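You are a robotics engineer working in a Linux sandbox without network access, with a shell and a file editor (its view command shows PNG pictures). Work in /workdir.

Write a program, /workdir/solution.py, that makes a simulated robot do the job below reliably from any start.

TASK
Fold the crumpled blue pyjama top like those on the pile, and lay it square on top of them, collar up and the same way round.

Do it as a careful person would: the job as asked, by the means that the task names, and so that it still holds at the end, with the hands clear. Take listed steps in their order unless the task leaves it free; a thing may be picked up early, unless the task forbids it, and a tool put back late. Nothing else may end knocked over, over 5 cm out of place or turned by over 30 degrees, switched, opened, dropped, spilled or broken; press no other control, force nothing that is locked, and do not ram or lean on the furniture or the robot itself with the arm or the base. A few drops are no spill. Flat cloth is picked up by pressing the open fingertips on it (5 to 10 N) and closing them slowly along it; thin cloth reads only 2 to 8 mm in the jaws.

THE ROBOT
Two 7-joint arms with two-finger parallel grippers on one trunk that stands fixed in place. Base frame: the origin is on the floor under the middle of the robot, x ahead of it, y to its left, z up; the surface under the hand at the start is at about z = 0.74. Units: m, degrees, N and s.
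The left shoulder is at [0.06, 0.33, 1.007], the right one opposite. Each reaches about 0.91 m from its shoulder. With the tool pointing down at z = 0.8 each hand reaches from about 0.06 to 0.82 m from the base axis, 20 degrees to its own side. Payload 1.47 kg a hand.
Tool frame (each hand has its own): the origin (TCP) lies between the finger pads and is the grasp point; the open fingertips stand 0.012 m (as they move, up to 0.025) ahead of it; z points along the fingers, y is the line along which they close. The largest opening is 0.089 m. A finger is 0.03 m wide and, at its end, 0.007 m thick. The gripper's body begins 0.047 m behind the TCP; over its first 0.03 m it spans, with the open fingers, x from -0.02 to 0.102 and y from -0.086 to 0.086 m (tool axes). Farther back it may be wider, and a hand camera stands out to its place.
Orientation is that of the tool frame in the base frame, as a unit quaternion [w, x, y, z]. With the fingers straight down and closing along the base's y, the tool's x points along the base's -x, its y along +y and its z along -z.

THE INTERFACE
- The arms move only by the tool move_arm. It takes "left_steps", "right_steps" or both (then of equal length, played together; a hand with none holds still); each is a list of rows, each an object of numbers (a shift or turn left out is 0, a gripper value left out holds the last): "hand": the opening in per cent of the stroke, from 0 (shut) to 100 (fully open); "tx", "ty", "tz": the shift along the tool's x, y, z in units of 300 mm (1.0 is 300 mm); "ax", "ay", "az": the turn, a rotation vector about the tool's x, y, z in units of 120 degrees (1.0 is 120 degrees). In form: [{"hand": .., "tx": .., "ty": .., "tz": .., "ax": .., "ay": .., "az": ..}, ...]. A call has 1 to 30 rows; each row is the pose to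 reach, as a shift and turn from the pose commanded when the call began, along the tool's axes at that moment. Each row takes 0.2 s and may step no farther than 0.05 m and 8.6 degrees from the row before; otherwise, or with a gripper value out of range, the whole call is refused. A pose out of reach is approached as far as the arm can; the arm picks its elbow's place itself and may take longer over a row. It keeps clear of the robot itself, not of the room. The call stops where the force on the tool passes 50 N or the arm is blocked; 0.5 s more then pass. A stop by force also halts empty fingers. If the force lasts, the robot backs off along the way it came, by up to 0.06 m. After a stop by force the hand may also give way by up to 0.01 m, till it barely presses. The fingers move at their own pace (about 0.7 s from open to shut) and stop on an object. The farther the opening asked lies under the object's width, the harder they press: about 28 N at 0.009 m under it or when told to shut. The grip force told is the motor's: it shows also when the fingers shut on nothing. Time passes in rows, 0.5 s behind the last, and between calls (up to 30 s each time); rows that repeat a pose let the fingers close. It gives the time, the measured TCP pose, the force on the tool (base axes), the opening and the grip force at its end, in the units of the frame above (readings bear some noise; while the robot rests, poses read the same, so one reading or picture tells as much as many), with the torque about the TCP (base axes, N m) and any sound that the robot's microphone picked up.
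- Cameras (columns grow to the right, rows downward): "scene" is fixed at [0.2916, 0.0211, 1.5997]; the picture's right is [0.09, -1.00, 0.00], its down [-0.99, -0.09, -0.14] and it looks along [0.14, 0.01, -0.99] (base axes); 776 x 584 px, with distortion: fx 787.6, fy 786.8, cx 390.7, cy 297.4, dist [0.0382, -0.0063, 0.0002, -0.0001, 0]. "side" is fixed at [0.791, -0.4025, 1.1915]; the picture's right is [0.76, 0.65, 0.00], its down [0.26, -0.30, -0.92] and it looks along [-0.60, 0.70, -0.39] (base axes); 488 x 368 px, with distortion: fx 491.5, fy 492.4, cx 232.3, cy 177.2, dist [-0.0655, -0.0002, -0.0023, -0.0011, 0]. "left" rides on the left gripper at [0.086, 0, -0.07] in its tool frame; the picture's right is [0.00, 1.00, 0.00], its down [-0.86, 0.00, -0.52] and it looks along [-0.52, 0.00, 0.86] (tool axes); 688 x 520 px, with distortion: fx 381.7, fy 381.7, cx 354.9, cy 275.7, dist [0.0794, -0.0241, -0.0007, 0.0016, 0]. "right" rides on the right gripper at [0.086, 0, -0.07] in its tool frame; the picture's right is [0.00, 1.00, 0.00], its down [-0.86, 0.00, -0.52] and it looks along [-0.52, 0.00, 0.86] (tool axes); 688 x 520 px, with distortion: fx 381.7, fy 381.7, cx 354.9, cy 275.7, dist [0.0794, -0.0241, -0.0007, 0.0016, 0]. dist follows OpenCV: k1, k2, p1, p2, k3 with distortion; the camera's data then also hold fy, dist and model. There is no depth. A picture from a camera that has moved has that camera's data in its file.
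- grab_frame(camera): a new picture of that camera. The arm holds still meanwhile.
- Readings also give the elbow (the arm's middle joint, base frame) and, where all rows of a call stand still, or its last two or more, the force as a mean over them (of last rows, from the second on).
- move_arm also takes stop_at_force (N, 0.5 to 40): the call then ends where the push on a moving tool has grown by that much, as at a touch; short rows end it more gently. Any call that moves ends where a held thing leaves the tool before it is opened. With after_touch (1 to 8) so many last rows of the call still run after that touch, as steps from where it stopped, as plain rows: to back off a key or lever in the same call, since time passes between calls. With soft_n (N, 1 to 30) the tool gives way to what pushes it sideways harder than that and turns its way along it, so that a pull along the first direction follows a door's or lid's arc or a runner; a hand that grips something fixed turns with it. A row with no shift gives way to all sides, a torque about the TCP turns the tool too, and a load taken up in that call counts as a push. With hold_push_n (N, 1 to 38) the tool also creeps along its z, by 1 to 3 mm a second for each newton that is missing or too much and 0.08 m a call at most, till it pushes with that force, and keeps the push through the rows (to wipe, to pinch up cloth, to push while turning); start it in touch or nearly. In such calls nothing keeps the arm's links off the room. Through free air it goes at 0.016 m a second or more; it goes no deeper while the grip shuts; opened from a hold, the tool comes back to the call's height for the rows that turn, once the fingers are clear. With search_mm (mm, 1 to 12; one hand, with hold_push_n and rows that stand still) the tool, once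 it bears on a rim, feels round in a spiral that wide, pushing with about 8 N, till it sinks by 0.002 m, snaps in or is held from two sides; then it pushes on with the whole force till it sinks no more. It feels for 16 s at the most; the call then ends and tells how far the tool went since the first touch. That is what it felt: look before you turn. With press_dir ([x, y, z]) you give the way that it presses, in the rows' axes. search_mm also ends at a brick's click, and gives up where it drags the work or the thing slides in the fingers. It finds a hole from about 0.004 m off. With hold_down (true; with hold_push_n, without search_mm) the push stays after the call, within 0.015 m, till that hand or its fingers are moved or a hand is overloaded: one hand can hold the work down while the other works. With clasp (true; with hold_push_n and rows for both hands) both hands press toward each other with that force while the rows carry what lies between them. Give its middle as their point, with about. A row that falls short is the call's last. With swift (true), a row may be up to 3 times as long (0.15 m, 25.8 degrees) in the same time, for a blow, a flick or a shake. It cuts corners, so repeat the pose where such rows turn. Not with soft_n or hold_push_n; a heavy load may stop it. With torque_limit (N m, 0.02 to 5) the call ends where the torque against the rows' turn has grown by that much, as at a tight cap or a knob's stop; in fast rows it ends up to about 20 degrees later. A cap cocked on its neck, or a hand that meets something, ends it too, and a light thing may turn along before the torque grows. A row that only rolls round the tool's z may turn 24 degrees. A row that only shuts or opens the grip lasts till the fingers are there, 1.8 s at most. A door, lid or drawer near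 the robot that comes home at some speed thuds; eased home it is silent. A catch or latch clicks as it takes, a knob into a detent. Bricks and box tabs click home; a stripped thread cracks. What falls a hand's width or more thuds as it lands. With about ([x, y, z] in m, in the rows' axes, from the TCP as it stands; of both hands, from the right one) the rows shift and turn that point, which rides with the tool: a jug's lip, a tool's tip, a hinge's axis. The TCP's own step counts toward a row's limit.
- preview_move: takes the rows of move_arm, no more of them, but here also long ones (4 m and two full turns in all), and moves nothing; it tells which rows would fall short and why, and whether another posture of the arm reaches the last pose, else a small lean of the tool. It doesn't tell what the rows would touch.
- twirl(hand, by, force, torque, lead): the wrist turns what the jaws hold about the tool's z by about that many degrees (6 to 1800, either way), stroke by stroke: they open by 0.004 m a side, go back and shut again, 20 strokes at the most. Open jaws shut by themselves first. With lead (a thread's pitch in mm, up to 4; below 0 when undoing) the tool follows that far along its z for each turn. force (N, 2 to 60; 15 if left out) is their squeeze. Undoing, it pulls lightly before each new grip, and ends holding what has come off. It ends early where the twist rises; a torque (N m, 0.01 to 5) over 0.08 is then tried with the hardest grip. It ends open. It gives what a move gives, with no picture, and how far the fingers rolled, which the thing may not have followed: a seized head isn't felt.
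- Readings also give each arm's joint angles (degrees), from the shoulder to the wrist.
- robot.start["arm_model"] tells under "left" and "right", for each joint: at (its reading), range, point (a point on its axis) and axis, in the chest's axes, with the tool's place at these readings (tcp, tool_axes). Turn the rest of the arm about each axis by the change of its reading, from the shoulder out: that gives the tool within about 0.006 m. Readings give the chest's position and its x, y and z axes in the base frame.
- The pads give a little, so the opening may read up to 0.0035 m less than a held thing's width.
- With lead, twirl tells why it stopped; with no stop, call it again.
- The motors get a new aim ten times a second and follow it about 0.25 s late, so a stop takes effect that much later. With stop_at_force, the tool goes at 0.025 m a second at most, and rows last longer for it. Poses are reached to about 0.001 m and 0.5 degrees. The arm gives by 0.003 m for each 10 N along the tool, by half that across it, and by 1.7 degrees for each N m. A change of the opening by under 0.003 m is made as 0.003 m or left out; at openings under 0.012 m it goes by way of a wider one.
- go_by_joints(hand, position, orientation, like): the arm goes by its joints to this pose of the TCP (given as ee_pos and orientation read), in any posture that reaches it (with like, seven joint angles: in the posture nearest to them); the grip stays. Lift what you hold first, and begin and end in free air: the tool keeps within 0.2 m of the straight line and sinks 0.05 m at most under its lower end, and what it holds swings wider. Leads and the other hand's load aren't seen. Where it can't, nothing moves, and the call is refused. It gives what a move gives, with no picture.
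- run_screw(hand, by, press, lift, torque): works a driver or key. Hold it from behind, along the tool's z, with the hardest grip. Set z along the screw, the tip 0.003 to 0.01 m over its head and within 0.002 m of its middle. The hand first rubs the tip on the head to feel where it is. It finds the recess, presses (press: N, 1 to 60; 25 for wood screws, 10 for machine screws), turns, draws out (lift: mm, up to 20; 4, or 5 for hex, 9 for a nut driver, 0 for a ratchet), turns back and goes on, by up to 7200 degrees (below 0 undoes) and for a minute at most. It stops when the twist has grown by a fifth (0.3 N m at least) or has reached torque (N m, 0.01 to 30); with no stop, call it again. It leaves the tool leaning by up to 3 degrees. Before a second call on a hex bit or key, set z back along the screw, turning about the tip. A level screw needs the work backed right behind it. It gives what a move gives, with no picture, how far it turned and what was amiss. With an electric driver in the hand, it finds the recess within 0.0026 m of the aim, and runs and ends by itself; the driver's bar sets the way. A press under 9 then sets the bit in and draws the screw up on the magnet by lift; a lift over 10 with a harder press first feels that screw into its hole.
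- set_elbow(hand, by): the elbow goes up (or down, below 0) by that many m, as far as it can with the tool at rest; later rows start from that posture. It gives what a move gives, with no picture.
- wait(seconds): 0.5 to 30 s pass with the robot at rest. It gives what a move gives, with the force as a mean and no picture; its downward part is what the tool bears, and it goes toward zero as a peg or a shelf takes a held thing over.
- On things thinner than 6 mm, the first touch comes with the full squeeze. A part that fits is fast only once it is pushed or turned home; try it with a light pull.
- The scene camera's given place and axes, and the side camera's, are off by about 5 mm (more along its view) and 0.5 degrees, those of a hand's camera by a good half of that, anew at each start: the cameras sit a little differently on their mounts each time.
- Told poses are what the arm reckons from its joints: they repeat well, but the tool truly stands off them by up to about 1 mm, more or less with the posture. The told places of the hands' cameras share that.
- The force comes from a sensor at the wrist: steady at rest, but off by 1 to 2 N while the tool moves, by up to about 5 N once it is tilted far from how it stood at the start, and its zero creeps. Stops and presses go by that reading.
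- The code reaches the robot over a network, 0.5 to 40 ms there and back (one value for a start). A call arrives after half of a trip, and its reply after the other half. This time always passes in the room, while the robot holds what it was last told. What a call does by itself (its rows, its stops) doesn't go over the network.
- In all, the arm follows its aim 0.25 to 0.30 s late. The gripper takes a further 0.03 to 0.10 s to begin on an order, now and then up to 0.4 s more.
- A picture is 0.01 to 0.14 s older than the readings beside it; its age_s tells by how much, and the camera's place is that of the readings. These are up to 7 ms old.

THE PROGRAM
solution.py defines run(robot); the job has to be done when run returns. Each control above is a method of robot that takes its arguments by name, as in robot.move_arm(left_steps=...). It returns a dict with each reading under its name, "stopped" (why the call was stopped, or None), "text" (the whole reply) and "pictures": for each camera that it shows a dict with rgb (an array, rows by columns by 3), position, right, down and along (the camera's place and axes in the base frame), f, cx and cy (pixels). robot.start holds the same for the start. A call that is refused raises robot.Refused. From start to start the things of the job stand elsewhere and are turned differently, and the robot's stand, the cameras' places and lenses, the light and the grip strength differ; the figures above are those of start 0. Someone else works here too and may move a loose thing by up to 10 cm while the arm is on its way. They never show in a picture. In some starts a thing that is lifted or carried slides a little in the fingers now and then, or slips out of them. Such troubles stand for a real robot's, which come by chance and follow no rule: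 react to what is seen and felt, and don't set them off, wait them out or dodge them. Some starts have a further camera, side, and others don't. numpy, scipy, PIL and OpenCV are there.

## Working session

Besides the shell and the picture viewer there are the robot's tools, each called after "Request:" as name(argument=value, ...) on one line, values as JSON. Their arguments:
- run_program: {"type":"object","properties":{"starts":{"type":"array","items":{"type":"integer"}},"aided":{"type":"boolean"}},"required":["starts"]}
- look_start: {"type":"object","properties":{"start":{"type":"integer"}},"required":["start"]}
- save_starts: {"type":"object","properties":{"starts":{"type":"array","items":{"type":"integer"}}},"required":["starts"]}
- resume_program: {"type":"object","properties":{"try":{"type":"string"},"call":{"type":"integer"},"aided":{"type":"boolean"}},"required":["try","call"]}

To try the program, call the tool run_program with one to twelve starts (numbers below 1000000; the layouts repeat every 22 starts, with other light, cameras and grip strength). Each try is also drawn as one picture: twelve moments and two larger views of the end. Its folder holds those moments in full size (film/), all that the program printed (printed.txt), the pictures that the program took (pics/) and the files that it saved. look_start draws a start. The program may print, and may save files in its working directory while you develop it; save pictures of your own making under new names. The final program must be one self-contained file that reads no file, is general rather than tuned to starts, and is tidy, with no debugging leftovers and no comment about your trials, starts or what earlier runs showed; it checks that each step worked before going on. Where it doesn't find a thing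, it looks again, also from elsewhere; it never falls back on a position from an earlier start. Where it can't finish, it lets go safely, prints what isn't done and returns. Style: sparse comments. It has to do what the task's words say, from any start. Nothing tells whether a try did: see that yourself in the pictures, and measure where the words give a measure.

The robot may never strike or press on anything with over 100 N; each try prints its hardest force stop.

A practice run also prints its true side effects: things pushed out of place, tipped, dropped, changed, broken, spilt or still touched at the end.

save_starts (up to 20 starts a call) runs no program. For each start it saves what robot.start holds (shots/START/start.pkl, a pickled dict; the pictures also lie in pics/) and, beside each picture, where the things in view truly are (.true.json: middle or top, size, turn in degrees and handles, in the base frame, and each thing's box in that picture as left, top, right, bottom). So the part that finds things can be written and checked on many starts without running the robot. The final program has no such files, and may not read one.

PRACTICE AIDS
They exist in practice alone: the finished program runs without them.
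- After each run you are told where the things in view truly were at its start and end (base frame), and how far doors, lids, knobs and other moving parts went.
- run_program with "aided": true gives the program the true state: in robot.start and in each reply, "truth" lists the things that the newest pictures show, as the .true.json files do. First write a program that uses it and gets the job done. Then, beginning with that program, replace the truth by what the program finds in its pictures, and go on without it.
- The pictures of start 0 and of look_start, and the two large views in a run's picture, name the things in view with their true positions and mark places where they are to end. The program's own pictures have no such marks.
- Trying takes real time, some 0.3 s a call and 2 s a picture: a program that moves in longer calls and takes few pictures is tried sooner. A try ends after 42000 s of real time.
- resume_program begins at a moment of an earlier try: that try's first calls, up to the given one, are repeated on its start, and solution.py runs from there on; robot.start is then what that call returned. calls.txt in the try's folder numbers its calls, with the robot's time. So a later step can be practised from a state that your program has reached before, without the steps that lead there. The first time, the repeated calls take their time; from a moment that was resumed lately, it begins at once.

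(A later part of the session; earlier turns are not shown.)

View /workdir/view/a.png

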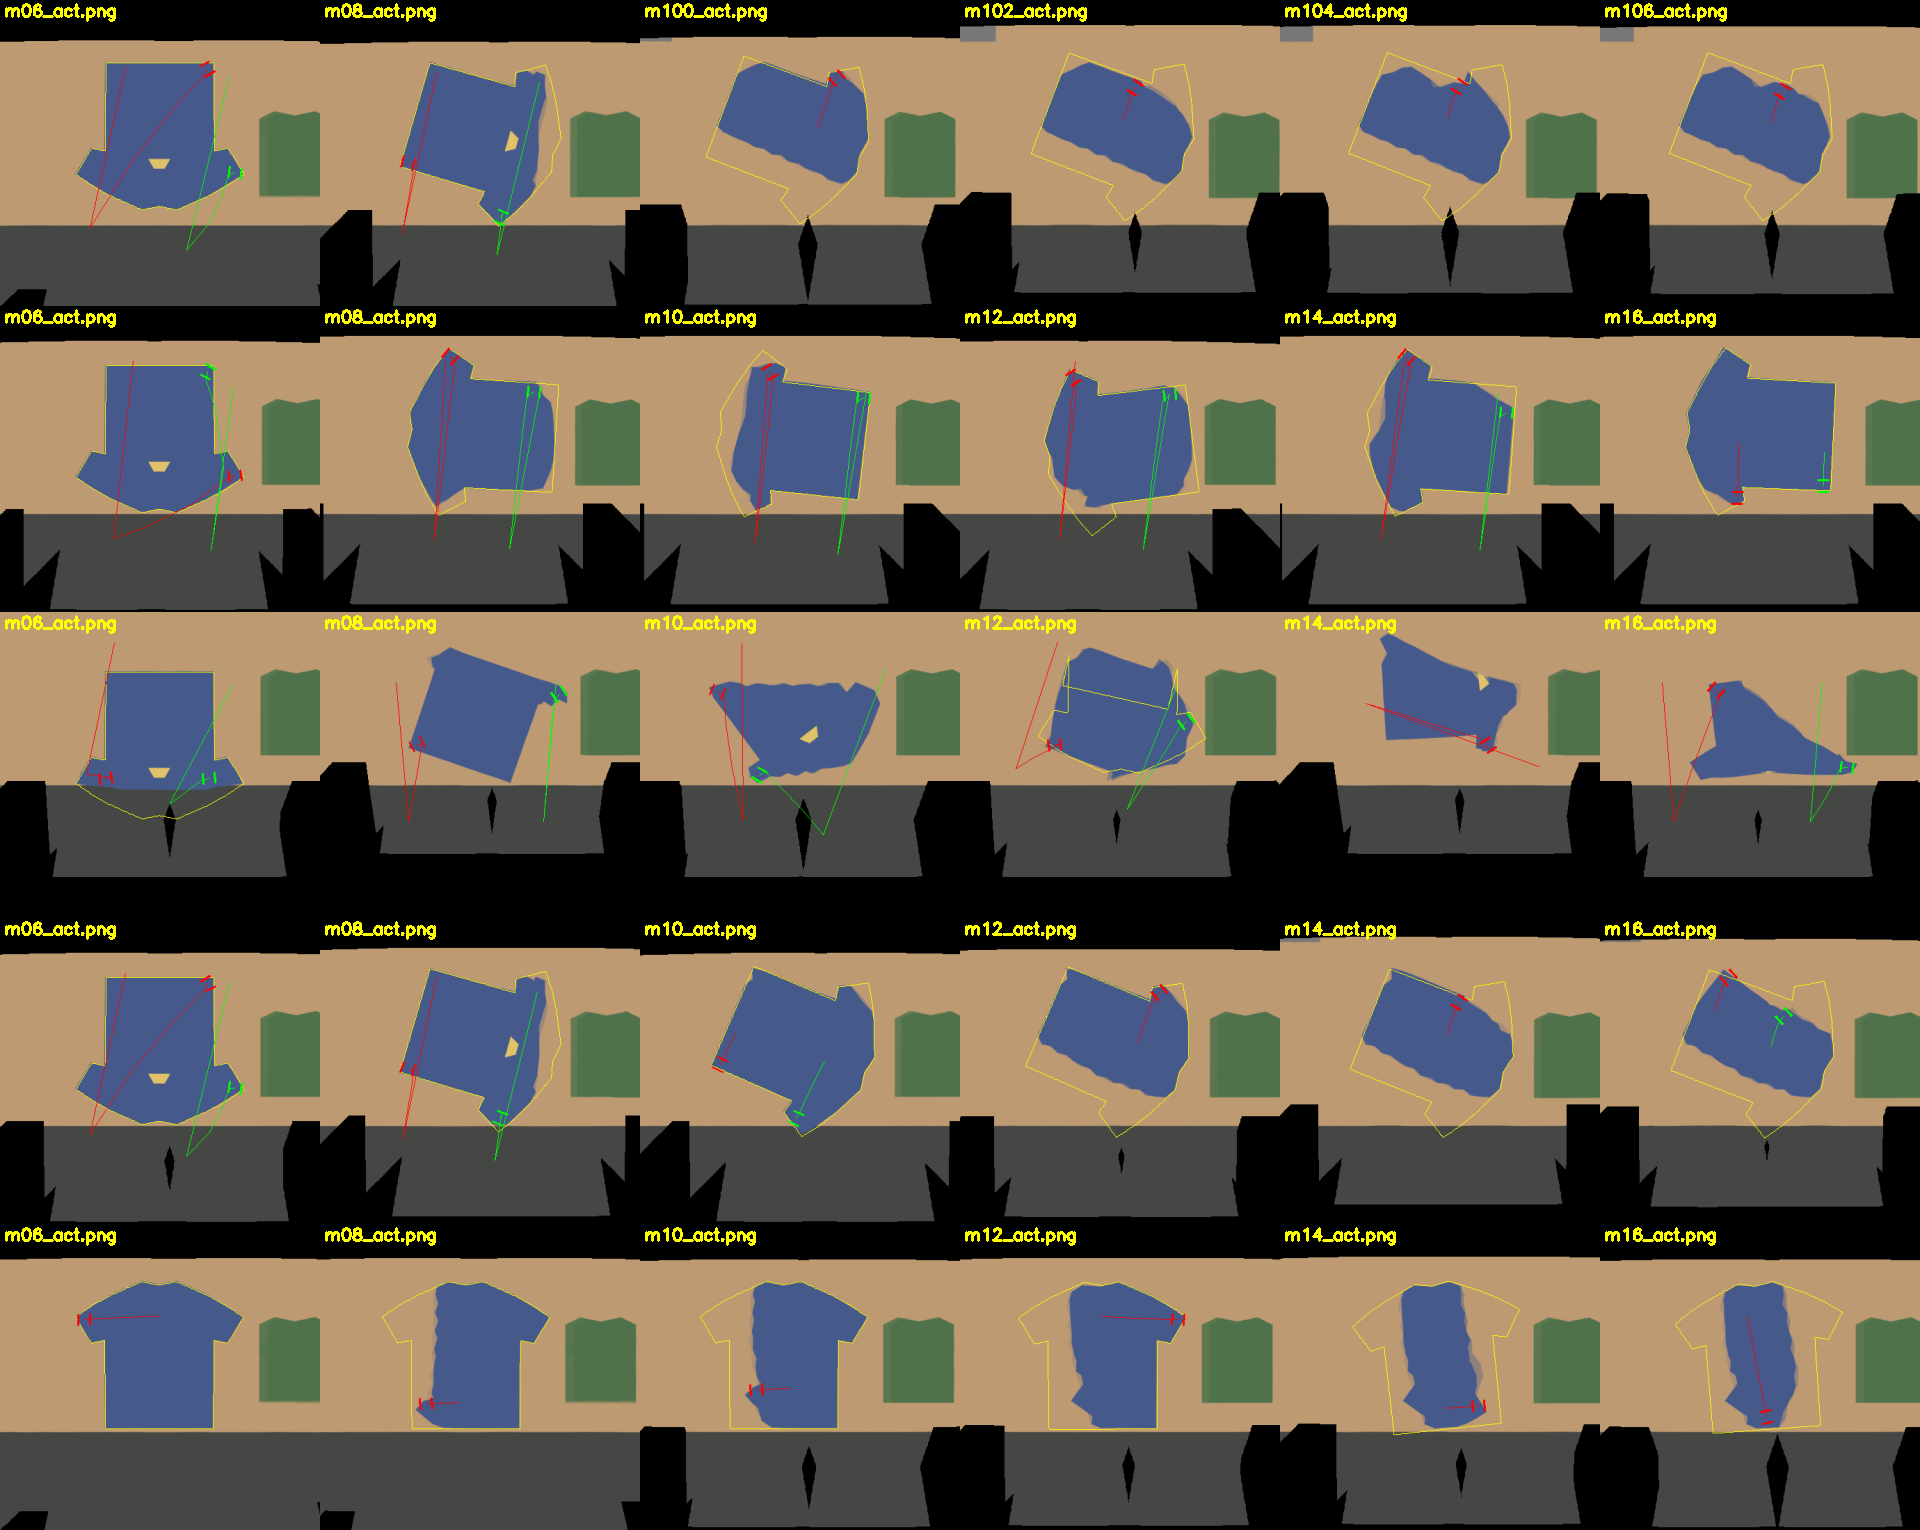

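```bash
cd /workdir; ls; ls src dev; wc -l src/*; cat build.sh; cat src/a_*.py; cat src/b_arms.py
```

```text
build.sh
dev
mock
pics
runs
shots
solution.py
src
src_006
start0
view
dev:
base.py
brief.py
data.py
debug.py
e1.py
e2.py
ids.py
kin.py
maps.py
mock.py
ms.py
prim.py
runmock.py
sheet.py
show.py
t_fit.py
t_fit2.py
t_half.py
t_seg.py
tools.py
tr.py
v1.py
x1.py

src:
a_head.py
b_arms.py
c_sight.py
d_shirt.py
e_eyes.py
f_hands.py
g_job.py
   68 src/a_head.py
  272 src/b_arms.py
  211 src/c_sight.py
  133 src/d_shirt.py
  144 src/e_eyes.py
  286 src/f_hands.py
  291 src/g_job.py
 1405 total
#!/bin/bash
# build.sh OUT [extra dev files]
out=$1; shift
cat /workdir/src/[a-z]_*.py "$@" > $out
"""Spread a crumpled top, fold it like those on the pile and lay it on them.

A hand pose is [x, y, z, yaw, lean_x, lean_y]: the place of the shut fingertips,
the heading of the camera's side, and the way the fingers lean (degrees).
"""
import collections
import contextlib
import dataclasses
import itertools
import math

import cv2
import numpy as np
from scipy import ndimage, stats
from scipy.spatial.transform import Rotation

HANDS = ('left', 'right')
SIDE = {'left': 1, 'right': -1}
TIP = 0.025
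STROKE = 0.089
TABLE_HEIGHT = 0.74


class Trouble(Exception):
    """A step failed; the job goes on from a new look."""


class GiveUp(Exception):
    """The job can't be finished."""


def unit(v):
    v = np.asarray(v, float)
    return v / np.maximum(np.linalg.norm(v, axis=-1, keepdims=True), 1e-9)


def length(v):
    return np.linalg.norm(v, axis=-1)


def across(v):
    return np.stack([-v[..., 1], v[..., 0]], -1)


def heading(v):
    return np.degrees(np.arctan2(v[..., 1], v[..., 0]))


def way(degrees):
    return np.stack([np.cos(np.radians(degrees)), np.sin(np.radians(degrees))], -1)


def dot(a, b):
    return (a * b).sum(-1)


def turned(points, degrees):
    u = way(degrees)
    return points[..., :1] * u + points[..., 1:] * across(u)


def excess(value, scale):
    return (np.maximum(value, 0) / scale) ** 2


def wrap(degrees, period=360):
    return (degrees + period / 2) % period - period / 2


# ---------------------------------------------------------------- arms

UPPER_ARM, FOREARM, WRIST_OFFSET, HAND_LENGTH = 0.298, 0.351, 0.076, 0.272
HAND_BALLS = np.array([[0, 0, -0.025, 0.028], [0, 0.035, -0.09, 0.04], [0, -0.035, -0.09, 0.04],
                       [-0.01, 0, -0.135, 0.06], [0.095, 0, -0.11, 0.028], [0, 0, -0.2, 0.05],
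                       [0, 0, -0.27, 0.058]])
ARM_RADII = np.r_[HAND_BALLS[:, 3], 0.072, 0.055, 0.055, 0.06, 0.072]
YAW_RANGE = 155


def tool_axes(poses):
    poses = np.atleast_2d(poses)
    lean = Rotation.from_rotvec(np.c_[poses[:, 5], -poses[:, 4], np.zeros(len(poses))], degrees=True)
    return (lean * Rotation.from_euler('z', poses[:, 3:4], degrees=True)).as_matrix() * [1, -1, -1]


def lean_axis(poses):
    angle = np.radians(length(poses[:, 4:]))[:, None]
    return np.c_[unit(poses[:, 4:]) * np.sin(angle), -np.cos(angle)]


def shifted(pose, xy=(0.0, 0.0), z=0.0):
    return pose + np.r_[xy, z, 0, 0, 0]


def tip_retreat(gap):
    return 0.013 * (gap / STROKE) ** 2


def overhang(pose, gap):
    """How far the lowest corner of the fingers lies under the pose's point."""
    x, y, z = abs(tool_axes(pose)[0, 2])
    return max(0.008 * x, 0.0155 * x - 0.004 * z) + (gap / 2 + 0.007) * y - tip_retreat(gap) * z


class Arms:
    """Reach, clearance and motion of the two arms."""

    def __init__(self, robot):
        self.robot = robot
        self.state = dict(robot.start)
        self.shoulder = {'left': np.array([0.06, 0.33, 1.007]), 'right': np.array([0.06, -0.33, 1.007])}

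    def bearing(self, hand, points):
        return heading(np.asarray(points)[..., :2] - self.shoulder[hand][:2])

    def pose(self, hand):
        w, x, y, z = self.state[hand + '_orientation']
        axes = Rotation.from_quat([x, y, z, w]).as_matrix()
        tip = np.array(self.state[hand + '_ee_pos']) + TIP * axes[:, 2]
        lean = unit(axes[:2, 2]) * math.degrees(math.acos(min(1.0, -axes[2, 2])))
        yaw = heading((tool_axes(np.r_[tip, 0, lean])[0].T @ axes)[:2, 0] * [1, -1])
        wound = self.bearing(hand, tip) + SIDE[hand] * self.state[hand + '_joint angles'][6]
        return np.r_[tip, wound + wrap(yaw - wound), lean]

    def gap(self, hand):
        return self.state[hand + '_finger_gap']

    def force(self, hand):
        return np.array(self.state[hand + '_ft_force'])

    def limb(self, hand, poses):
        """The places of wrist and elbow, with the elbow up."""
        axis, shoulder = lean_axis(poses), self.shoulder[hand]
        flange = poses[:, :3] - HAND_LENGTH * axis
        out = unit((flange - shoulder) * [1, 1, 0])
        wrist = flange - WRIST_OFFSET * unit(out - dot(out, axis)[:, None] * axis)
        span = np.clip(length(wrist - shoulder), 0.1, UPPER_ARM + FOREARM - 1e-3)[:, None]
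        chord = unit(wrist - shoulder)
        along = (UPPER_ARM ** 2 - FOREARM ** 2 + span ** 2) / (2 * span)
        up = unit([0, 0, 1] - chord[:, 2:] * chord)
        return wrist, shoulder + along * chord + np.sqrt(np.maximum(UPPER_ARM ** 2 - along ** 2, 0)) * up

    def extension(self, hand, poses):
        """The wrist's distance from the shoulder, and a margin (degrees) from being cramped or bent straight."""
        wrist, elbow = self.limb(hand, poses)
        chord = wrist - self.shoulder[hand]
        slopes = [heading(np.c_[-v[:, 2], dot(v[:, :2], unit(chord[:, :2]))]) for v in (wrist - elbow, lean_axis(poses))]
        out = dot(chord[:, :2], way(self.bearing(hand, poses)))
        return length(chord), np.minimum(slopes[0] - slopes[1] - 18, (out - 0.15) * 200)

    def reaches(self, hand, poses):
        poses = np.atleast_2d(poses)
        span, margin = self.extension(hand, poses)
        return (span < 0.638) & (margin > 0) & (abs(poses[:, 3] - self.bearing(hand, poses)) < YAW_RANGE)

    def strain(self, hand, points, z=None):
        """A rough cost of having the hand at the points; without a height, of pinching there."""
        radius = length(points - self.shoulder[hand][:2])
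        most = 0.845 if z is None else np.interp(z, [0.74, 1.0, 1.2, 1.3], [0.86, 0.88, 0.84, 0.78])
        return (excess(radius - most + 0.16, 0.1) + excess(0.33 - radius, 0.05)
                + (z is None) * excess(radius - 0.785, 0.02) + 50 * ((radius > most) | (points[..., 0] < 0.21)))

    def pair_strain(self, left, right, z=None):
        """A rough cost of having both hands at the points, each beside the other's arm."""
        cost = self.strain('left', left, z) + self.strain('right', right, z)
        for hand, own, other in (('left', left, right), ('right', right, left)):
            arm, apart = unit(own - self.shoulder[hand][:2]), other - own
            beside = np.where(dot(apart, arm) > 0, length(apart), -SIDE[hand] * dot(apart, across(arm)))
            cost = cost + excess(np.minimum(0.25, length(apart)) - beside, 0.05)
        return cost

    def leaned(self, hand, poses):
        """The poses, leaning outward or inward as far as the arm's reach needs."""
        poses = np.array(np.atleast_2d(poses), float)
        outward = way(self.bearing(hand, poses))
        for _ in range(70):
            span, margin = self.extension(hand, poses)
            lean = dot(poses[:, 4:], outward)
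            far = (span > 0.63) & (lean < np.where(poses[:, 2] > 0.9, 70, 52))
            near = (margin < 6) & (span < 0.6) & (lean > -25)
            if not (far | near).any():
                break
            poses[:, 4:] += 1.5 * outward * (far * 1.0 - near)[:, None]
        return poses

    def balls(self, hand, poses):
        poses = np.atleast_2d(poses)
        wrist, elbow = self.limb(hand, poses)
        forearm = wrist[:, None] + np.linspace(0, 1, 5)[:, None] * (elbow - wrist)[:, None]
        tool = poses[:, None, :3] + np.einsum('nij,kj->nki', tool_axes(poses), HAND_BALLS[:, :3])
        return np.concatenate([tool, forearm], 1)

    def clearance(self, poses):
        """The least room between the arms; a hand without poses stays where it is."""
        a, b = (self.balls(h, poses[h] if h in poses else self.pose(h)) for h in HANDS)
        return (length(a[:, :, None] - b[:, None]) - ARM_RADII[:, None] - ARM_RADII).min()

    def trace(self, keys, begin=None, step=0.045):
        """Poses, row by row, along the straight legs between the key poses."""
        keys = {h: np.vstack([begin[h] if begin else self.pose(h), k]) for h, k in keys.items()}
        count = min(len(k) for k in keys.values())
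        ticks = np.linspace(0, count - 1, 16 * (count - 1) + 1)
        fine = {h: self.leaned(h, np.c_[[np.interp(ticks, range(count), c) for c in k.T]].T)
                for h, k in keys.items()}
        effort = np.zeros(len(ticks) - 1)
        for h, poses in fine.items():
            extra = poses - np.c_[[np.interp(ticks, range(count), c) for c in keys[h].T]].T
            poses -= extra[0] * np.maximum(0, 1 - ticks)[:, None]
            change = np.diff(poses, axis=0)
            turn = np.hypot(change[:, 3], length(change[:, 4:]))
            effort = np.maximum(effort, np.maximum(length(change[:, :3]) / step, turn / 7.5))
        spent = np.r_[0, np.cumsum(effort + 1e-6)]
        marks = np.concatenate([np.linspace(a, b, max(1, math.ceil(b - a - 0.05)) + 1)[1:]
                                for a, b in zip(spent[:-1:16], spent[16::16])])
        return {h: np.c_[[np.interp(marks, spent, c) for c in poses.T]].T for h, poses in fine.items()}

    def feasible(self, rows, idle=None):
        return (all(self.reaches(h, poses).all() for h, poses in rows.items())
                and self.clearance({**(idle or {}), **rows}) > 0.012)

    def play(self, rows, gaps=None, **options):
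        """Send poses row by row, with one opening or one for each row."""
        count = len(next(iter(rows.values())))
        for first in range(0, count, 30):
            steps = {}
            for hand, poses in rows.items():
                now = self.pose(hand)
                axes = tool_axes(now)[0]
                part = np.array(poses[first:first + 30])
                aims = tool_axes(part)
                shifts = (part[:, :3] - TIP * aims[:, :, 2] - now[:3] + TIP * axes[:, 2]) @ axes
                turns = Rotation.from_matrix(axes.T @ aims).as_rotvec(degrees=True)
                values, last = np.c_[shifts / 0.3, turns / 120], np.zeros(6)
                for row in values:
                    change = row - last
                    last += change / max(1, length(change[:3]) * 0.3 / 0.049, length(change[3:]) * 120 / 8.4)
                    row[:] = last
                steps[hand + '_steps'] = [dict(zip(('tx', 'ty', 'tz', 'ax', 'ay', 'az'), row))
                                          for row in values.tolist()]
                if gaps is not None:
                    for row, gap in zip(steps[hand + '_steps'], np.broadcast_to(gaps, count)[first:]):
                        row['hand'] = min(100.0, 100 * float(gap) / STROKE)
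            self.state = self.robot.move_arm(**steps, **options)
            if self.state['stopped'] and 'stop_at_force' not in options:
                raise Trouble(self.state['stopped'])

    def move(self, keys, gaps=None, step=0.045, **options):
        self.play(self.trace(keys, step=step), gaps, **options)

    def travel(self, goals, gaps=None):
        """Move through free air: together, else in turn, if need be by way of the parking places."""
        least = min(0.006, self.clearance({}) - 0.003)
        parked = {h: [self.parked(h)] for h in HANDS}
        middle = np.mean([keys[0][:2] for keys in goals.values()], 0)
        above = {h: [shifted(keys[0], z=0.12), *keys] for h, keys in goals.items()}
        apart = {h: [shifted(keys[0], 0.07 * unit(keys[0][:2] - middle), 0.05), *keys] for h, keys in goals.items()}
        for ahead, goal in itertools.product(([], [parked], *([{h: parked[h]}] for h in HANDS)), (goals, above, apart)):
            for order in ([goal], *([{h: goal[h]} for h in hands] for hands in itertools.permutations(goal))):
                at, moves = {h: self.pose(h) for h in HANDS}, []
                for keys in ahead + order:
                    moves.append(self.trace(keys, at))
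                    if self.clearance({**at, **moves[-1]}) <= least:
                        break
                    at.update({h: rows[-1] for h, rows in moves[-1].items()})
                else:
                    for rows in moves:
                        self.play(rows, gaps)
                    return
        raise Trouble('the arms are in each other\'s way')

    def parked(self, hand):
        return np.array([0.4, SIDE[hand] * 0.38, 1.15, 0, 10, 0])

    def unwind(self, hand, pose):
        """Go to the pose with the elbow up and the wrist far from its limits."""
        pose = self.leaned(hand, pose)[0]
        axes = tool_axes(pose)[0]
        x, y, z, w = Rotation.from_matrix(axes).as_quat().tolist()
        bearing = float(self.bearing(hand, pose))
        like = [-SIDE[hand] * bearing, -10, 0, 95, 0, 65, SIDE[hand] * float(pose[3] - bearing)]
        try:
            self.state = self.robot.go_by_joints(hand=hand, position=(pose[:3] - TIP * axes[:, 2]).tolist(),
                                                 orientation=[w, x, y, z], like=like)
        except self.robot.Refused:
            self.travel({hand: [pose]})

    def elbow_astray(self, hand):
        return length(self.balls(hand, self.pose(hand))[0, -1] - self.state[hand + '_elbow']) > 0.09

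    def raise_elbow(self, hand):
        if 35 < abs(self.state[hand + '_joint angles'][2]) < 145 or self.elbow_astray(hand):
            try:
                self.state = self.robot.set_elbow(hand=hand, by=0.15)
            except self.robot.Refused:
                pass

    def grip_choices(self, hand, spot, z, goal, turn=0.0):
        """Poses for a pinch at the spot with their costs, cheapest first; the hand goes on to the goal, turning."""
        bearing = self.bearing(hand, spot.point)
        yaws = heading(spot.closing) + 90 + np.arange(-450, 450, 15.0)
        yaw, pitch, roll = (g.ravel() for g in np.meshgrid(
            yaws[abs(yaws - bearing) < YAW_RANGE - 4], np.arange(-25, 41, 5.0), np.unique([0, spot.roll / 2, spot.roll])))
        jaws = across(way(yaw))
        lean = way(yaw) * pitch[:, None] + jaws * (roll * (jaws @ spot.inward))[:, None]
        poses = np.c_[np.tile([*spot.point, z], (len(yaw), 1)), yaw, lean]
        twist = abs(yaw + turn - self.bearing(hand, goal))
        cost = (spot.care * (wrap(yaw - heading(spot.closing) - 90, 180) / 30) ** 2 + ((spot.roll - roll) / 20) ** 2
                + (pitch / 28) ** 2 + excess(abs(pitch) - 25, 6)
                + 0.3 * ((yaw - bearing) / 90) ** 2 + 0.3 * (twist / 90) ** 2 + excess(twist - YAW_RANGE + 8, 12))
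        good = self.reaches(hand, poses) & self.reaches(hand, shifted(poses, z=0.05))
        order = np.argsort(cost[good])
        return poses[good][order], cost[good][order]

    def grips(self, choices, limit=6):
        """The cheapest unlike sets of pinch poses, with their costs, that keep the hands apart."""
        if not all(len(cost) for _, cost in choices.values()):
            return []
        if len(choices) == 1:
            (hand, (poses, cost)), = choices.items()
            ranked = ((c, {hand: p}) for p, c in zip(poses, cost))
        else:
            ranked = self.grip_pairs(*choices['left'], *choices['right'])
        found = []
        for cost, poses in ranked:
            if all(max(abs(poses[h][3:] - other[h][3:]).max() for h in poses) > 19 for _, other in found):
                found.append((cost, poses))
                if len(found) == limit:
                    break
        return found

    def grip_pairs(self, left, left_cost, right, right_cost):
        a, b = self.balls('left', left[:160]), self.balls('right', right[:160])
        total = left_cost[:160, None] + right_cost[:160]
        order = np.argsort(total, axis=None)
        for batch in np.array_split(order, max(1, len(order) // 500)):
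            i, j = np.unravel_index(batch, total.shape)
            room = (length(a[i][:, :, None] - b[j][:, None]) - ARM_RADII[:, None] - ARM_RADII).min((1, 2))
            for k in np.flatnonzero(room > 0.02):
                yield total[i[k], j[k]], {'left': left[i[k]], 'right': right[j[k]]}
```

```bash
cd /workdir; cat src/c_sight.py; cat src/d_shirt.py
```

```text
# ---------------------------------------------------------------- pictures

CELL = 0.002
MAP_X, MAP_Y = np.arange(0.1, 1.15, CELL), np.arange(-1.1, 1.1, CELL)
HAND_CAMERA = np.array([0.086, 0.0, -0.07 - TIP])


def to_cells(points):
    """Base x, y -> column, row of the table map."""
    return (np.asarray(points)[..., ::-1] - [MAP_Y[0], MAP_X[0]]) / CELL


def from_cells(cells):
    return (np.asarray(cells, float) * CELL + [MAP_Y[0], MAP_X[0]])[..., ::-1]


def sample(layer, points, order=1):
    cells = to_cells(points)
    return ndimage.map_coordinates(layer, [cells[..., 1], cells[..., 0]], order=order, mode='nearest')


def project(picture, points):
    offset = (points - picture['position']).astype(np.float32)
    depth = np.maximum(offset @ picture['along'].astype(np.float32), 1e-3)
    x, y = (offset @ picture[k].astype(np.float32) / depth for k in ('right', 'down'))
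    k1, k2, p1, p2, k3 = map(float, picture.get('dist', np.zeros(5)))
    r2 = np.minimum(x * x + y * y, 2.0)
    gain = 1 + r2 * (k1 + r2 * (k2 + r2 * k3))
    u = picture['cx'] + picture['f'] * (x * gain + 2 * p1 * x * y + p2 * (r2 + 2 * x * x))
    v = picture['cy'] + picture.get('fy', picture['f']) * (y * gain + p1 * (r2 + 2 * y * y) + 2 * p2 * x * y)
    return u.astype(np.float32), v.astype(np.float32)


def unproject(picture, pixels, z):
    lens = np.array([[picture['f'], 0, picture['cx']], [0, picture.get('fy', picture['f']), picture['cy']], [0, 0, 1]])
    flat = cv2.undistortPoints(np.asarray(pixels, float).reshape(-1, 1, 2), lens,
                               np.asarray(picture.get('dist', np.zeros(5)), float))[:, 0]
    rays = picture['along'] + flat[:, :1] * picture['right'] + flat[:, 1:] * picture['down']
    return (picture['position'] + rays * (z - picture['position'][2]) / rays[:, 2:])[:, :2]


def past_fingers(picture):
    """The pixels of a hand camera's picture that the open fingers leave free."""
    rows, columns = picture['rgb'].shape[:2]
    free = np.zeros((rows, columns), np.uint8)
    free[5:-3, 3:-3] = 1
    for side in (1, -1):
        edge = np.array([[0.32, 0.135], [0.255, 0.33], [0.34, 0.8], [1.2, 0.8], [0.52, 0.135]]) * [side, 1]
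        cv2.fillPoly(free, [np.int32(edge * picture['f'] + [picture['cx'], picture['cy']])], 0)
    return free


def blueness(rgb):
    r, g, b = cv2.split(cv2.GaussianBlur(rgb.astype(np.float32), (0, 0), 0.8))
    return np.clip(0.5 + (b - 0.8 * r - 0.2 * g - 3) / (b + r + 14) * 4 - 0.1, 0, 1)


def greenness(rgb):
    r, g, b = cv2.split(cv2.GaussianBlur(rgb.astype(np.float32), (0, 0), 0.8))
    return np.clip(0.5 + (g - np.maximum(r, b) - 2) / (g + 14) * 6, 0, 1)


def yellowness(rgb):
    r, g, b = cv2.split(cv2.GaussianBlur(rgb.astype(np.float32), (0, 0), 0.8))
    return np.clip(0.5 + (np.minimum(r, 1.2 * g) - b - 12) / (b + r + 14) * 4, 0, 1)


def plain(rgb):
    """One where the picture shows a warm, even surface."""
    soft = np.log(cv2.GaussianBlur(rgb.astype(np.float32), (0, 0), 1.5) + 12)
    slope = np.hypot(cv2.Sobel(soft, -1, 1, 0), cv2.Sobel(soft, -1, 0, 1)).max(2) / 8
    return ((slope < 0.011) & (soft[..., 0] > soft[..., 2])).astype(np.float32)


class Map:
    """Hand camera pictures laid on a level plane."""

    def __init__(self, pictures, z):
        self.pictures = pictures
        plane = np.stack([*np.meshgrid(MAP_X, MAP_Y, indexing='ij'), np.full((len(MAP_X), len(MAP_Y)), z)], -1)
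        self.lookups, self.weights = [], []
        for picture in pictures:
            lookup = project(picture, plane)
            steep = (picture['position'][2] - z) / length(plane - picture['position'])
            self.lookups.append(lookup)
            self.weights.append(cv2.remap(past_fingers(picture), *lookup, cv2.INTER_NEAREST) * steep ** 12)
        self.seen = sum(self.weights) > 0

    def layers(self, measure):
        return [cv2.remap(measure(p['rgb']), *lookup, cv2.INTER_LINEAR)
                for p, lookup in zip(self.pictures, self.lookups)]

    def layer(self, measure):
        return sum(w * part for w, part in zip(self.weights, self.layers(measure))) / (sum(self.weights) + 1e-12)


def grown(mask, by):
    """The mask widened by so many metres, or shrunk if below zero."""
    size = 2 * round(abs(by) / CELL) + 1
    disc = cv2.getStructuringElement(cv2.MORPH_ELLIPSE, (size, size))
    return (cv2.dilate if by > 0 else cv2.erode)(mask.astype(np.uint8), disc) > 0


def largest(mask):
    labels, count = ndimage.label(mask)
    return labels == 1 + np.argmax(np.bincount(labels.ravel())[1:]) if count else mask


def solid(mask):
    return ndimage.binary_fill_holes(largest(grown(grown(grown(mask, -0.002), 0.006), -0.004)))


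def resample(loop, spacing):
    loop = np.vstack([loop, loop[:1]])
    run = np.r_[0, np.cumsum(length(np.diff(loop, axis=0)))]
    marks = np.arange(0, run[-1], spacing)
    return np.c_[np.interp(marks, run, loop[:, 0]), np.interp(marks, run, loop[:, 1])]


def signed_distance(mask):
    mask = mask.astype(np.uint8)
    outside, inside = (cv2.distanceTransform(m, cv2.DIST_L2, 5) for m in (1 - mask, mask))
    return np.where(mask, 0.5 - inside, outside - 0.5) * CELL


class Blob:
    """A silhouette on the map; cloth that hangs over the table's brink is not part of it."""

    def __init__(self, mask, brink):
        self.mask, self.brink = mask, brink
        self.motif = None
        self.area = mask.sum() * CELL ** 2
        self.centre = from_cells(np.argwhere(mask).mean(0)[::-1])
        self.distance = signed_distance(mask)
        contour = max(cv2.findContours(mask.astype(np.uint8), cv2.RETR_EXTERNAL, cv2.CHAIN_APPROX_NONE)[0], key=len)
        smooth = ndimage.gaussian_filter1d(from_cells(contour[:, 0]), 1.0, axis=0, mode='wrap')
        self.outline = resample(smooth, 0.003)

    def note_motif(self, yellow):
        """Keep the place of the motif that is printed on the front, if it shows."""
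        patch = largest(yellow & (self.distance < -0.005))
        if patch.sum() * CELL ** 2 > 1.5e-4:
            self.motif = from_cells(np.argwhere(patch).mean(0)[::-1])

    def tips(self, arm=9):
        """Convex corners of the outline as (point, inward direction, angle), sharpest first."""
        before, after = (unit(np.roll(self.outline, k, 0) - self.outline) for k in (arm, -arm))
        inward = unit(before + after)
        angle = np.degrees(np.arccos(np.clip((before * after).sum(1), -1, 1)))
        angle[sample(self.distance, self.outline + 0.008 * inward) > 0] = 180
        sharpest = (angle == ndimage.minimum_filter1d(angle, 13, mode='wrap')) & (angle < 145)
        return sorted(((self.outline[i], inward[i], angle[i]) for i in np.flatnonzero(sharpest)), key=lambda t: t[2])

    def ends(self):
        """The two points of the outline that lie farthest apart."""
        apart = length(self.outline[:, None] - self.outline)
        return self.outline[list(np.unravel_index(np.argmax(apart), apart.shape))]

    def inward(self, point, reach=0.05):
        cloth = from_cells(np.argwhere(self.mask)[:, ::-1])
        return unit(cloth[length(cloth - point) < reach].mean(0) - point)

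    def corner(self, guess, inward, within=0.045):
        """The outermost point of the outline near a guess."""
        away = length(self.outline - guess)
        near = away < max(within, away.min() + 0.015)
        return self.outline[near][np.argmin((self.outline[near] - guess) @ inward + 0.25 * away[near])]

    def edge(self, origin, outward, span):
        """The straight line along the outline's side beyond a stretch through the origin: middle and normal."""
        along = across(outward)
        marks = np.linspace(-span / 2, span / 2, 25)
        rays = origin + marks[:, None, None] * along + np.arange(0, 0.35, 0.001)[:, None] * outward
        inside = sample(self.distance, rays) < 0
        reach = (inside * np.arange(inside.shape[1])).max(1) * 0.001
        slope, middle = stats.theilslopes(reach, marks, method='joint')[:2]
        return origin + middle * outward, unit(outward - slope * along)


class Box:
    """The rectangle of a folded top; its axis points to the collar."""

    def __init__(self, blob, axis):
        self.blob, self.centre = blob, blob.centre
        for _ in range(2):
            (left, left_way), (right, right_way) = (blob.edge(self.centre, s * across(axis), 0.12) for s in (1, -1))
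            axis = unit(across(right_way - left_way))
            self.centre = (left + right) / 2
        self.axis, self.width = axis, (left - right) @ across(axis)
        along = (blob.outline - self.centre) @ axis
        foot = (blob.edge(self.centre, -axis, 0.12)[0] - self.centre) @ axis
        self.length = along.max() - foot
        self.centre = self.centre + axis * (along.max() + foot) / 2
        self.fill = blob.area / (self.width * self.length)
        self.spill = (abs(self.own(blob.outline)) - [self.length / 2, self.width / 2]).max()

    def own(self, points):
        return turned(points - self.centre, -heading(self.axis))

    def place(self, along, aside=0.0):
        return self.centre + along * self.axis + aside * across(self.axis)


def collar_way(blob):
    """The way to a folded top's collar: the end of its long axis that has the emptier corners."""
    corners = cv2.boxPoints(cv2.minAreaRect(blob.outline.astype(np.float32)))
    axis = unit(max(np.diff(corners[:3], axis=0), key=length))
    empty = sample(blob.distance, corners) * np.sign((corners - blob.centre) @ axis)
    return axis * np.sign(empty.sum())


# ---------------------------------------------------------------- the top's pattern

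HALF_PATTERN = np.array([[0, -0.208], [0.155, -0.208], [0.157, 0.046], [0.196, 0.038], [0.241, 0.113],
                         [0.19, 0.148], [0.14, 0.175], [0.05, 0.215], [0, 0.205]])
PATTERN = np.vstack([HALF_PATTERN, HALF_PATTERN[-2:0:-1] * [-1, 1]])
PATTERN_RIM = resample(PATTERN, 0.025)
FINE_RIM = resample(PATTERN, 0.008)
HEM_LINE, COLLAR_LINE = HALF_PATTERN[:, 1].min(), HALF_PATTERN[:, 1].max()
MOTIF = np.array([0.0, 0.078])
CORNERS = {(name, side): (HALF_PATTERN[corner] * [side, 1], unit(np.multiply(inward, [side, 1])))
           for side in (1, -1) for name, corner, inward in (('hem', 1, (-1, 1)), ('cuff', 4, (-1, -0.15)))}
UNFOLDED = 1.0


def pattern_layer():
    mask = np.zeros((501, 501), np.uint8)
    cv2.fillPoly(mask, [np.int32(np.round((PATTERN / CELL + 250) * 16))], 1, shift=4)
    return signed_distance(mask)


PATTERN_DISTANCE = pattern_layer()


def pattern_distance(points):
    cells = points / CELL + 250
    return ndimage.map_coordinates(PATTERN_DISTANCE, [cells[..., 1], cells[..., 0]], order=1, mode='nearest')


def mirrored(points, normal, offset):
    return points - 2 * (dot(points, normal) - offset)[..., None] * normal


def folded(points, normal, offset):
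    return points - 2 * np.maximum(dot(points, normal) - offset, 0)[..., None] * normal


def loss(errors):
    return np.log1p((errors / 0.008) ** 2).mean(-1)


def best_guess(misfits, guesses):
    """Robust least squares from several guesses at once."""
    steps = np.array([0.002, 0.002, 0.6, 0.6, 0.002])
    for _ in range(20):
        errors = misfits(guesses)
        slopes = np.stack([misfits(guesses + s) - errors for s in np.diag(steps)], -1)
        weighted = (slopes / (1 + (errors[..., None] / 0.008) ** 2)).transpose(0, 2, 1)
        change = np.linalg.solve(weighted @ slopes + 1e-6 * np.eye(5), weighted @ errors[..., None])
        guesses = guesses - change[..., 0] * steps
    errors = misfits(guesses)
    best = np.argmin(loss(errors))
    return guesses[best], errors[best]


def rim_misfits(guesses, blob, rim):
    """For rows of x, y, turn, heading and offset of a crease: how far the rim lies outside the silhouette."""
    rim = guesses[:, None, :2] + turned(folded(rim, way(guesses[:, 3:4]), guesses[:, 4:5]), guesses[:, 2:3])
    hanging = np.maximum(blob.brink + 0.006 - rim[..., 0], 0)
    rim[..., 0] += hanging
    outside = sample(blob.distance, rim)
    free = np.where(guesses[:, 4:5] == UNFOLDED, 0.09, 0.03)
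    return np.where(hanging > 0, np.maximum(outside, 0), outside) + 0.25 * np.maximum(hanging - free, 0)


def misfits(guesses, blob, outline):
    """How far the pattern lies outside the silhouette, and the outline off the pattern's."""
    normal, offset = way(guesses[:, 3:4]), guesses[:, 4:5]
    points = turned(outline - guesses[:, None, :2], -guesses[:, 2:3])
    layers = np.minimum(pattern_distance(points), pattern_distance(mirrored(points, normal, offset)))
    apart = np.maximum(layers, dot(points, normal) - offset)
    return np.c_[np.maximum(rim_misfits(guesses, blob, PATTERN_RIM), 0),
                 np.where(outline[:, 0] < blob.brink + 0.008, np.maximum(apart, 0), apart)]


class Fit:
    """The pattern, flat or folded once, laid over a silhouette."""

    def __init__(self, blob, guess, errors):
        self.blob, self.guess = blob, guess
        self.centre, self.turn, self.normal, self.offset = guess[:2], guess[2], way(guess[3]), guess[4]
        self.error, self.worst = loss(errors), abs(errors).max()

    @classmethod
    def search(cls, blob, guesses):
        outline, guesses = resample(blob.outline, 0.018), np.array(guesses, float)
        guesses = guesses[np.argsort(loss(misfits(guesses, blob, outline[::2])))[:40]]
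        return cls(blob, *best_guess(lambda g: misfits(g, blob, outline), guesses))

    @classmethod
    def flat(cls, blob):
        return cls.search(blob, [[*blob.centre, turn, 0, UNFOLDED] for turn in range(0, 360, 15)])

    @classmethod
    def creased(cls, blob):
        grid = np.stack(np.meshgrid(*[np.arange(-0.25, 0.25, 0.015)] * 2), -1).reshape(-1, 2)
        cloth = grid[pattern_distance(grid) < 0]
        guesses = []
        for crease, offset in itertools.product(range(-90, 270, 15), np.arange(0, 0.2, 0.03)):
            normal = way(crease)
            points = folded(cloth, normal, offset)
            twice = pattern_distance(mirrored(cloth, normal, offset)) < 0
            middle = np.average(points, 0, 1 / (1 + twice))
            guesses += [[*(blob.centre - turned(middle, turn)), turn, crease, offset] for turn in range(0, 360, 15)]
        return cls.search(blob, guesses)

    def followed(self, blob, rim):
        """The flat fit, moved so that these points of its own lie on a new silhouette's outline."""
        return Fit(blob, *best_guess(lambda g: rim_misfits(g, blob, rim), self.guess[None]))

    def place(self, points):
        return self.centre + turned(folded(np.asarray(points, float), self.normal, self.offset), self.turn)

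    def own(self, points):
        return turned(points - self.centre, -self.turn)

    def missing(self, points):
        return rim_misfits(self.guess[None], self.blob, np.atleast_2d(points))[0]

    def crease_distance(self, point):
        """How far the point lies in the part that is turned over."""
        return point @ self.normal - self.offset

    def doubled(self, point):
        return pattern_distance(mirrored(point, self.normal, self.offset)[None])[0] < 0.015

    def front_chance(self):
        """The chance that the part which isn't turned over lies front up."""
        shows = 1.0 if self.blob.motif is not None else 0.3 if self.doubled(MOTIF) else 0.0
        return 0.5 - (shows - 0.5) * np.clip(self.crease_distance(MOTIF) / 0.025, -1, 1)

    def agrees(self):
        return self.blob.motif is None or length(self.blob.motif - self.place(MOTIF)) < 0.06
```

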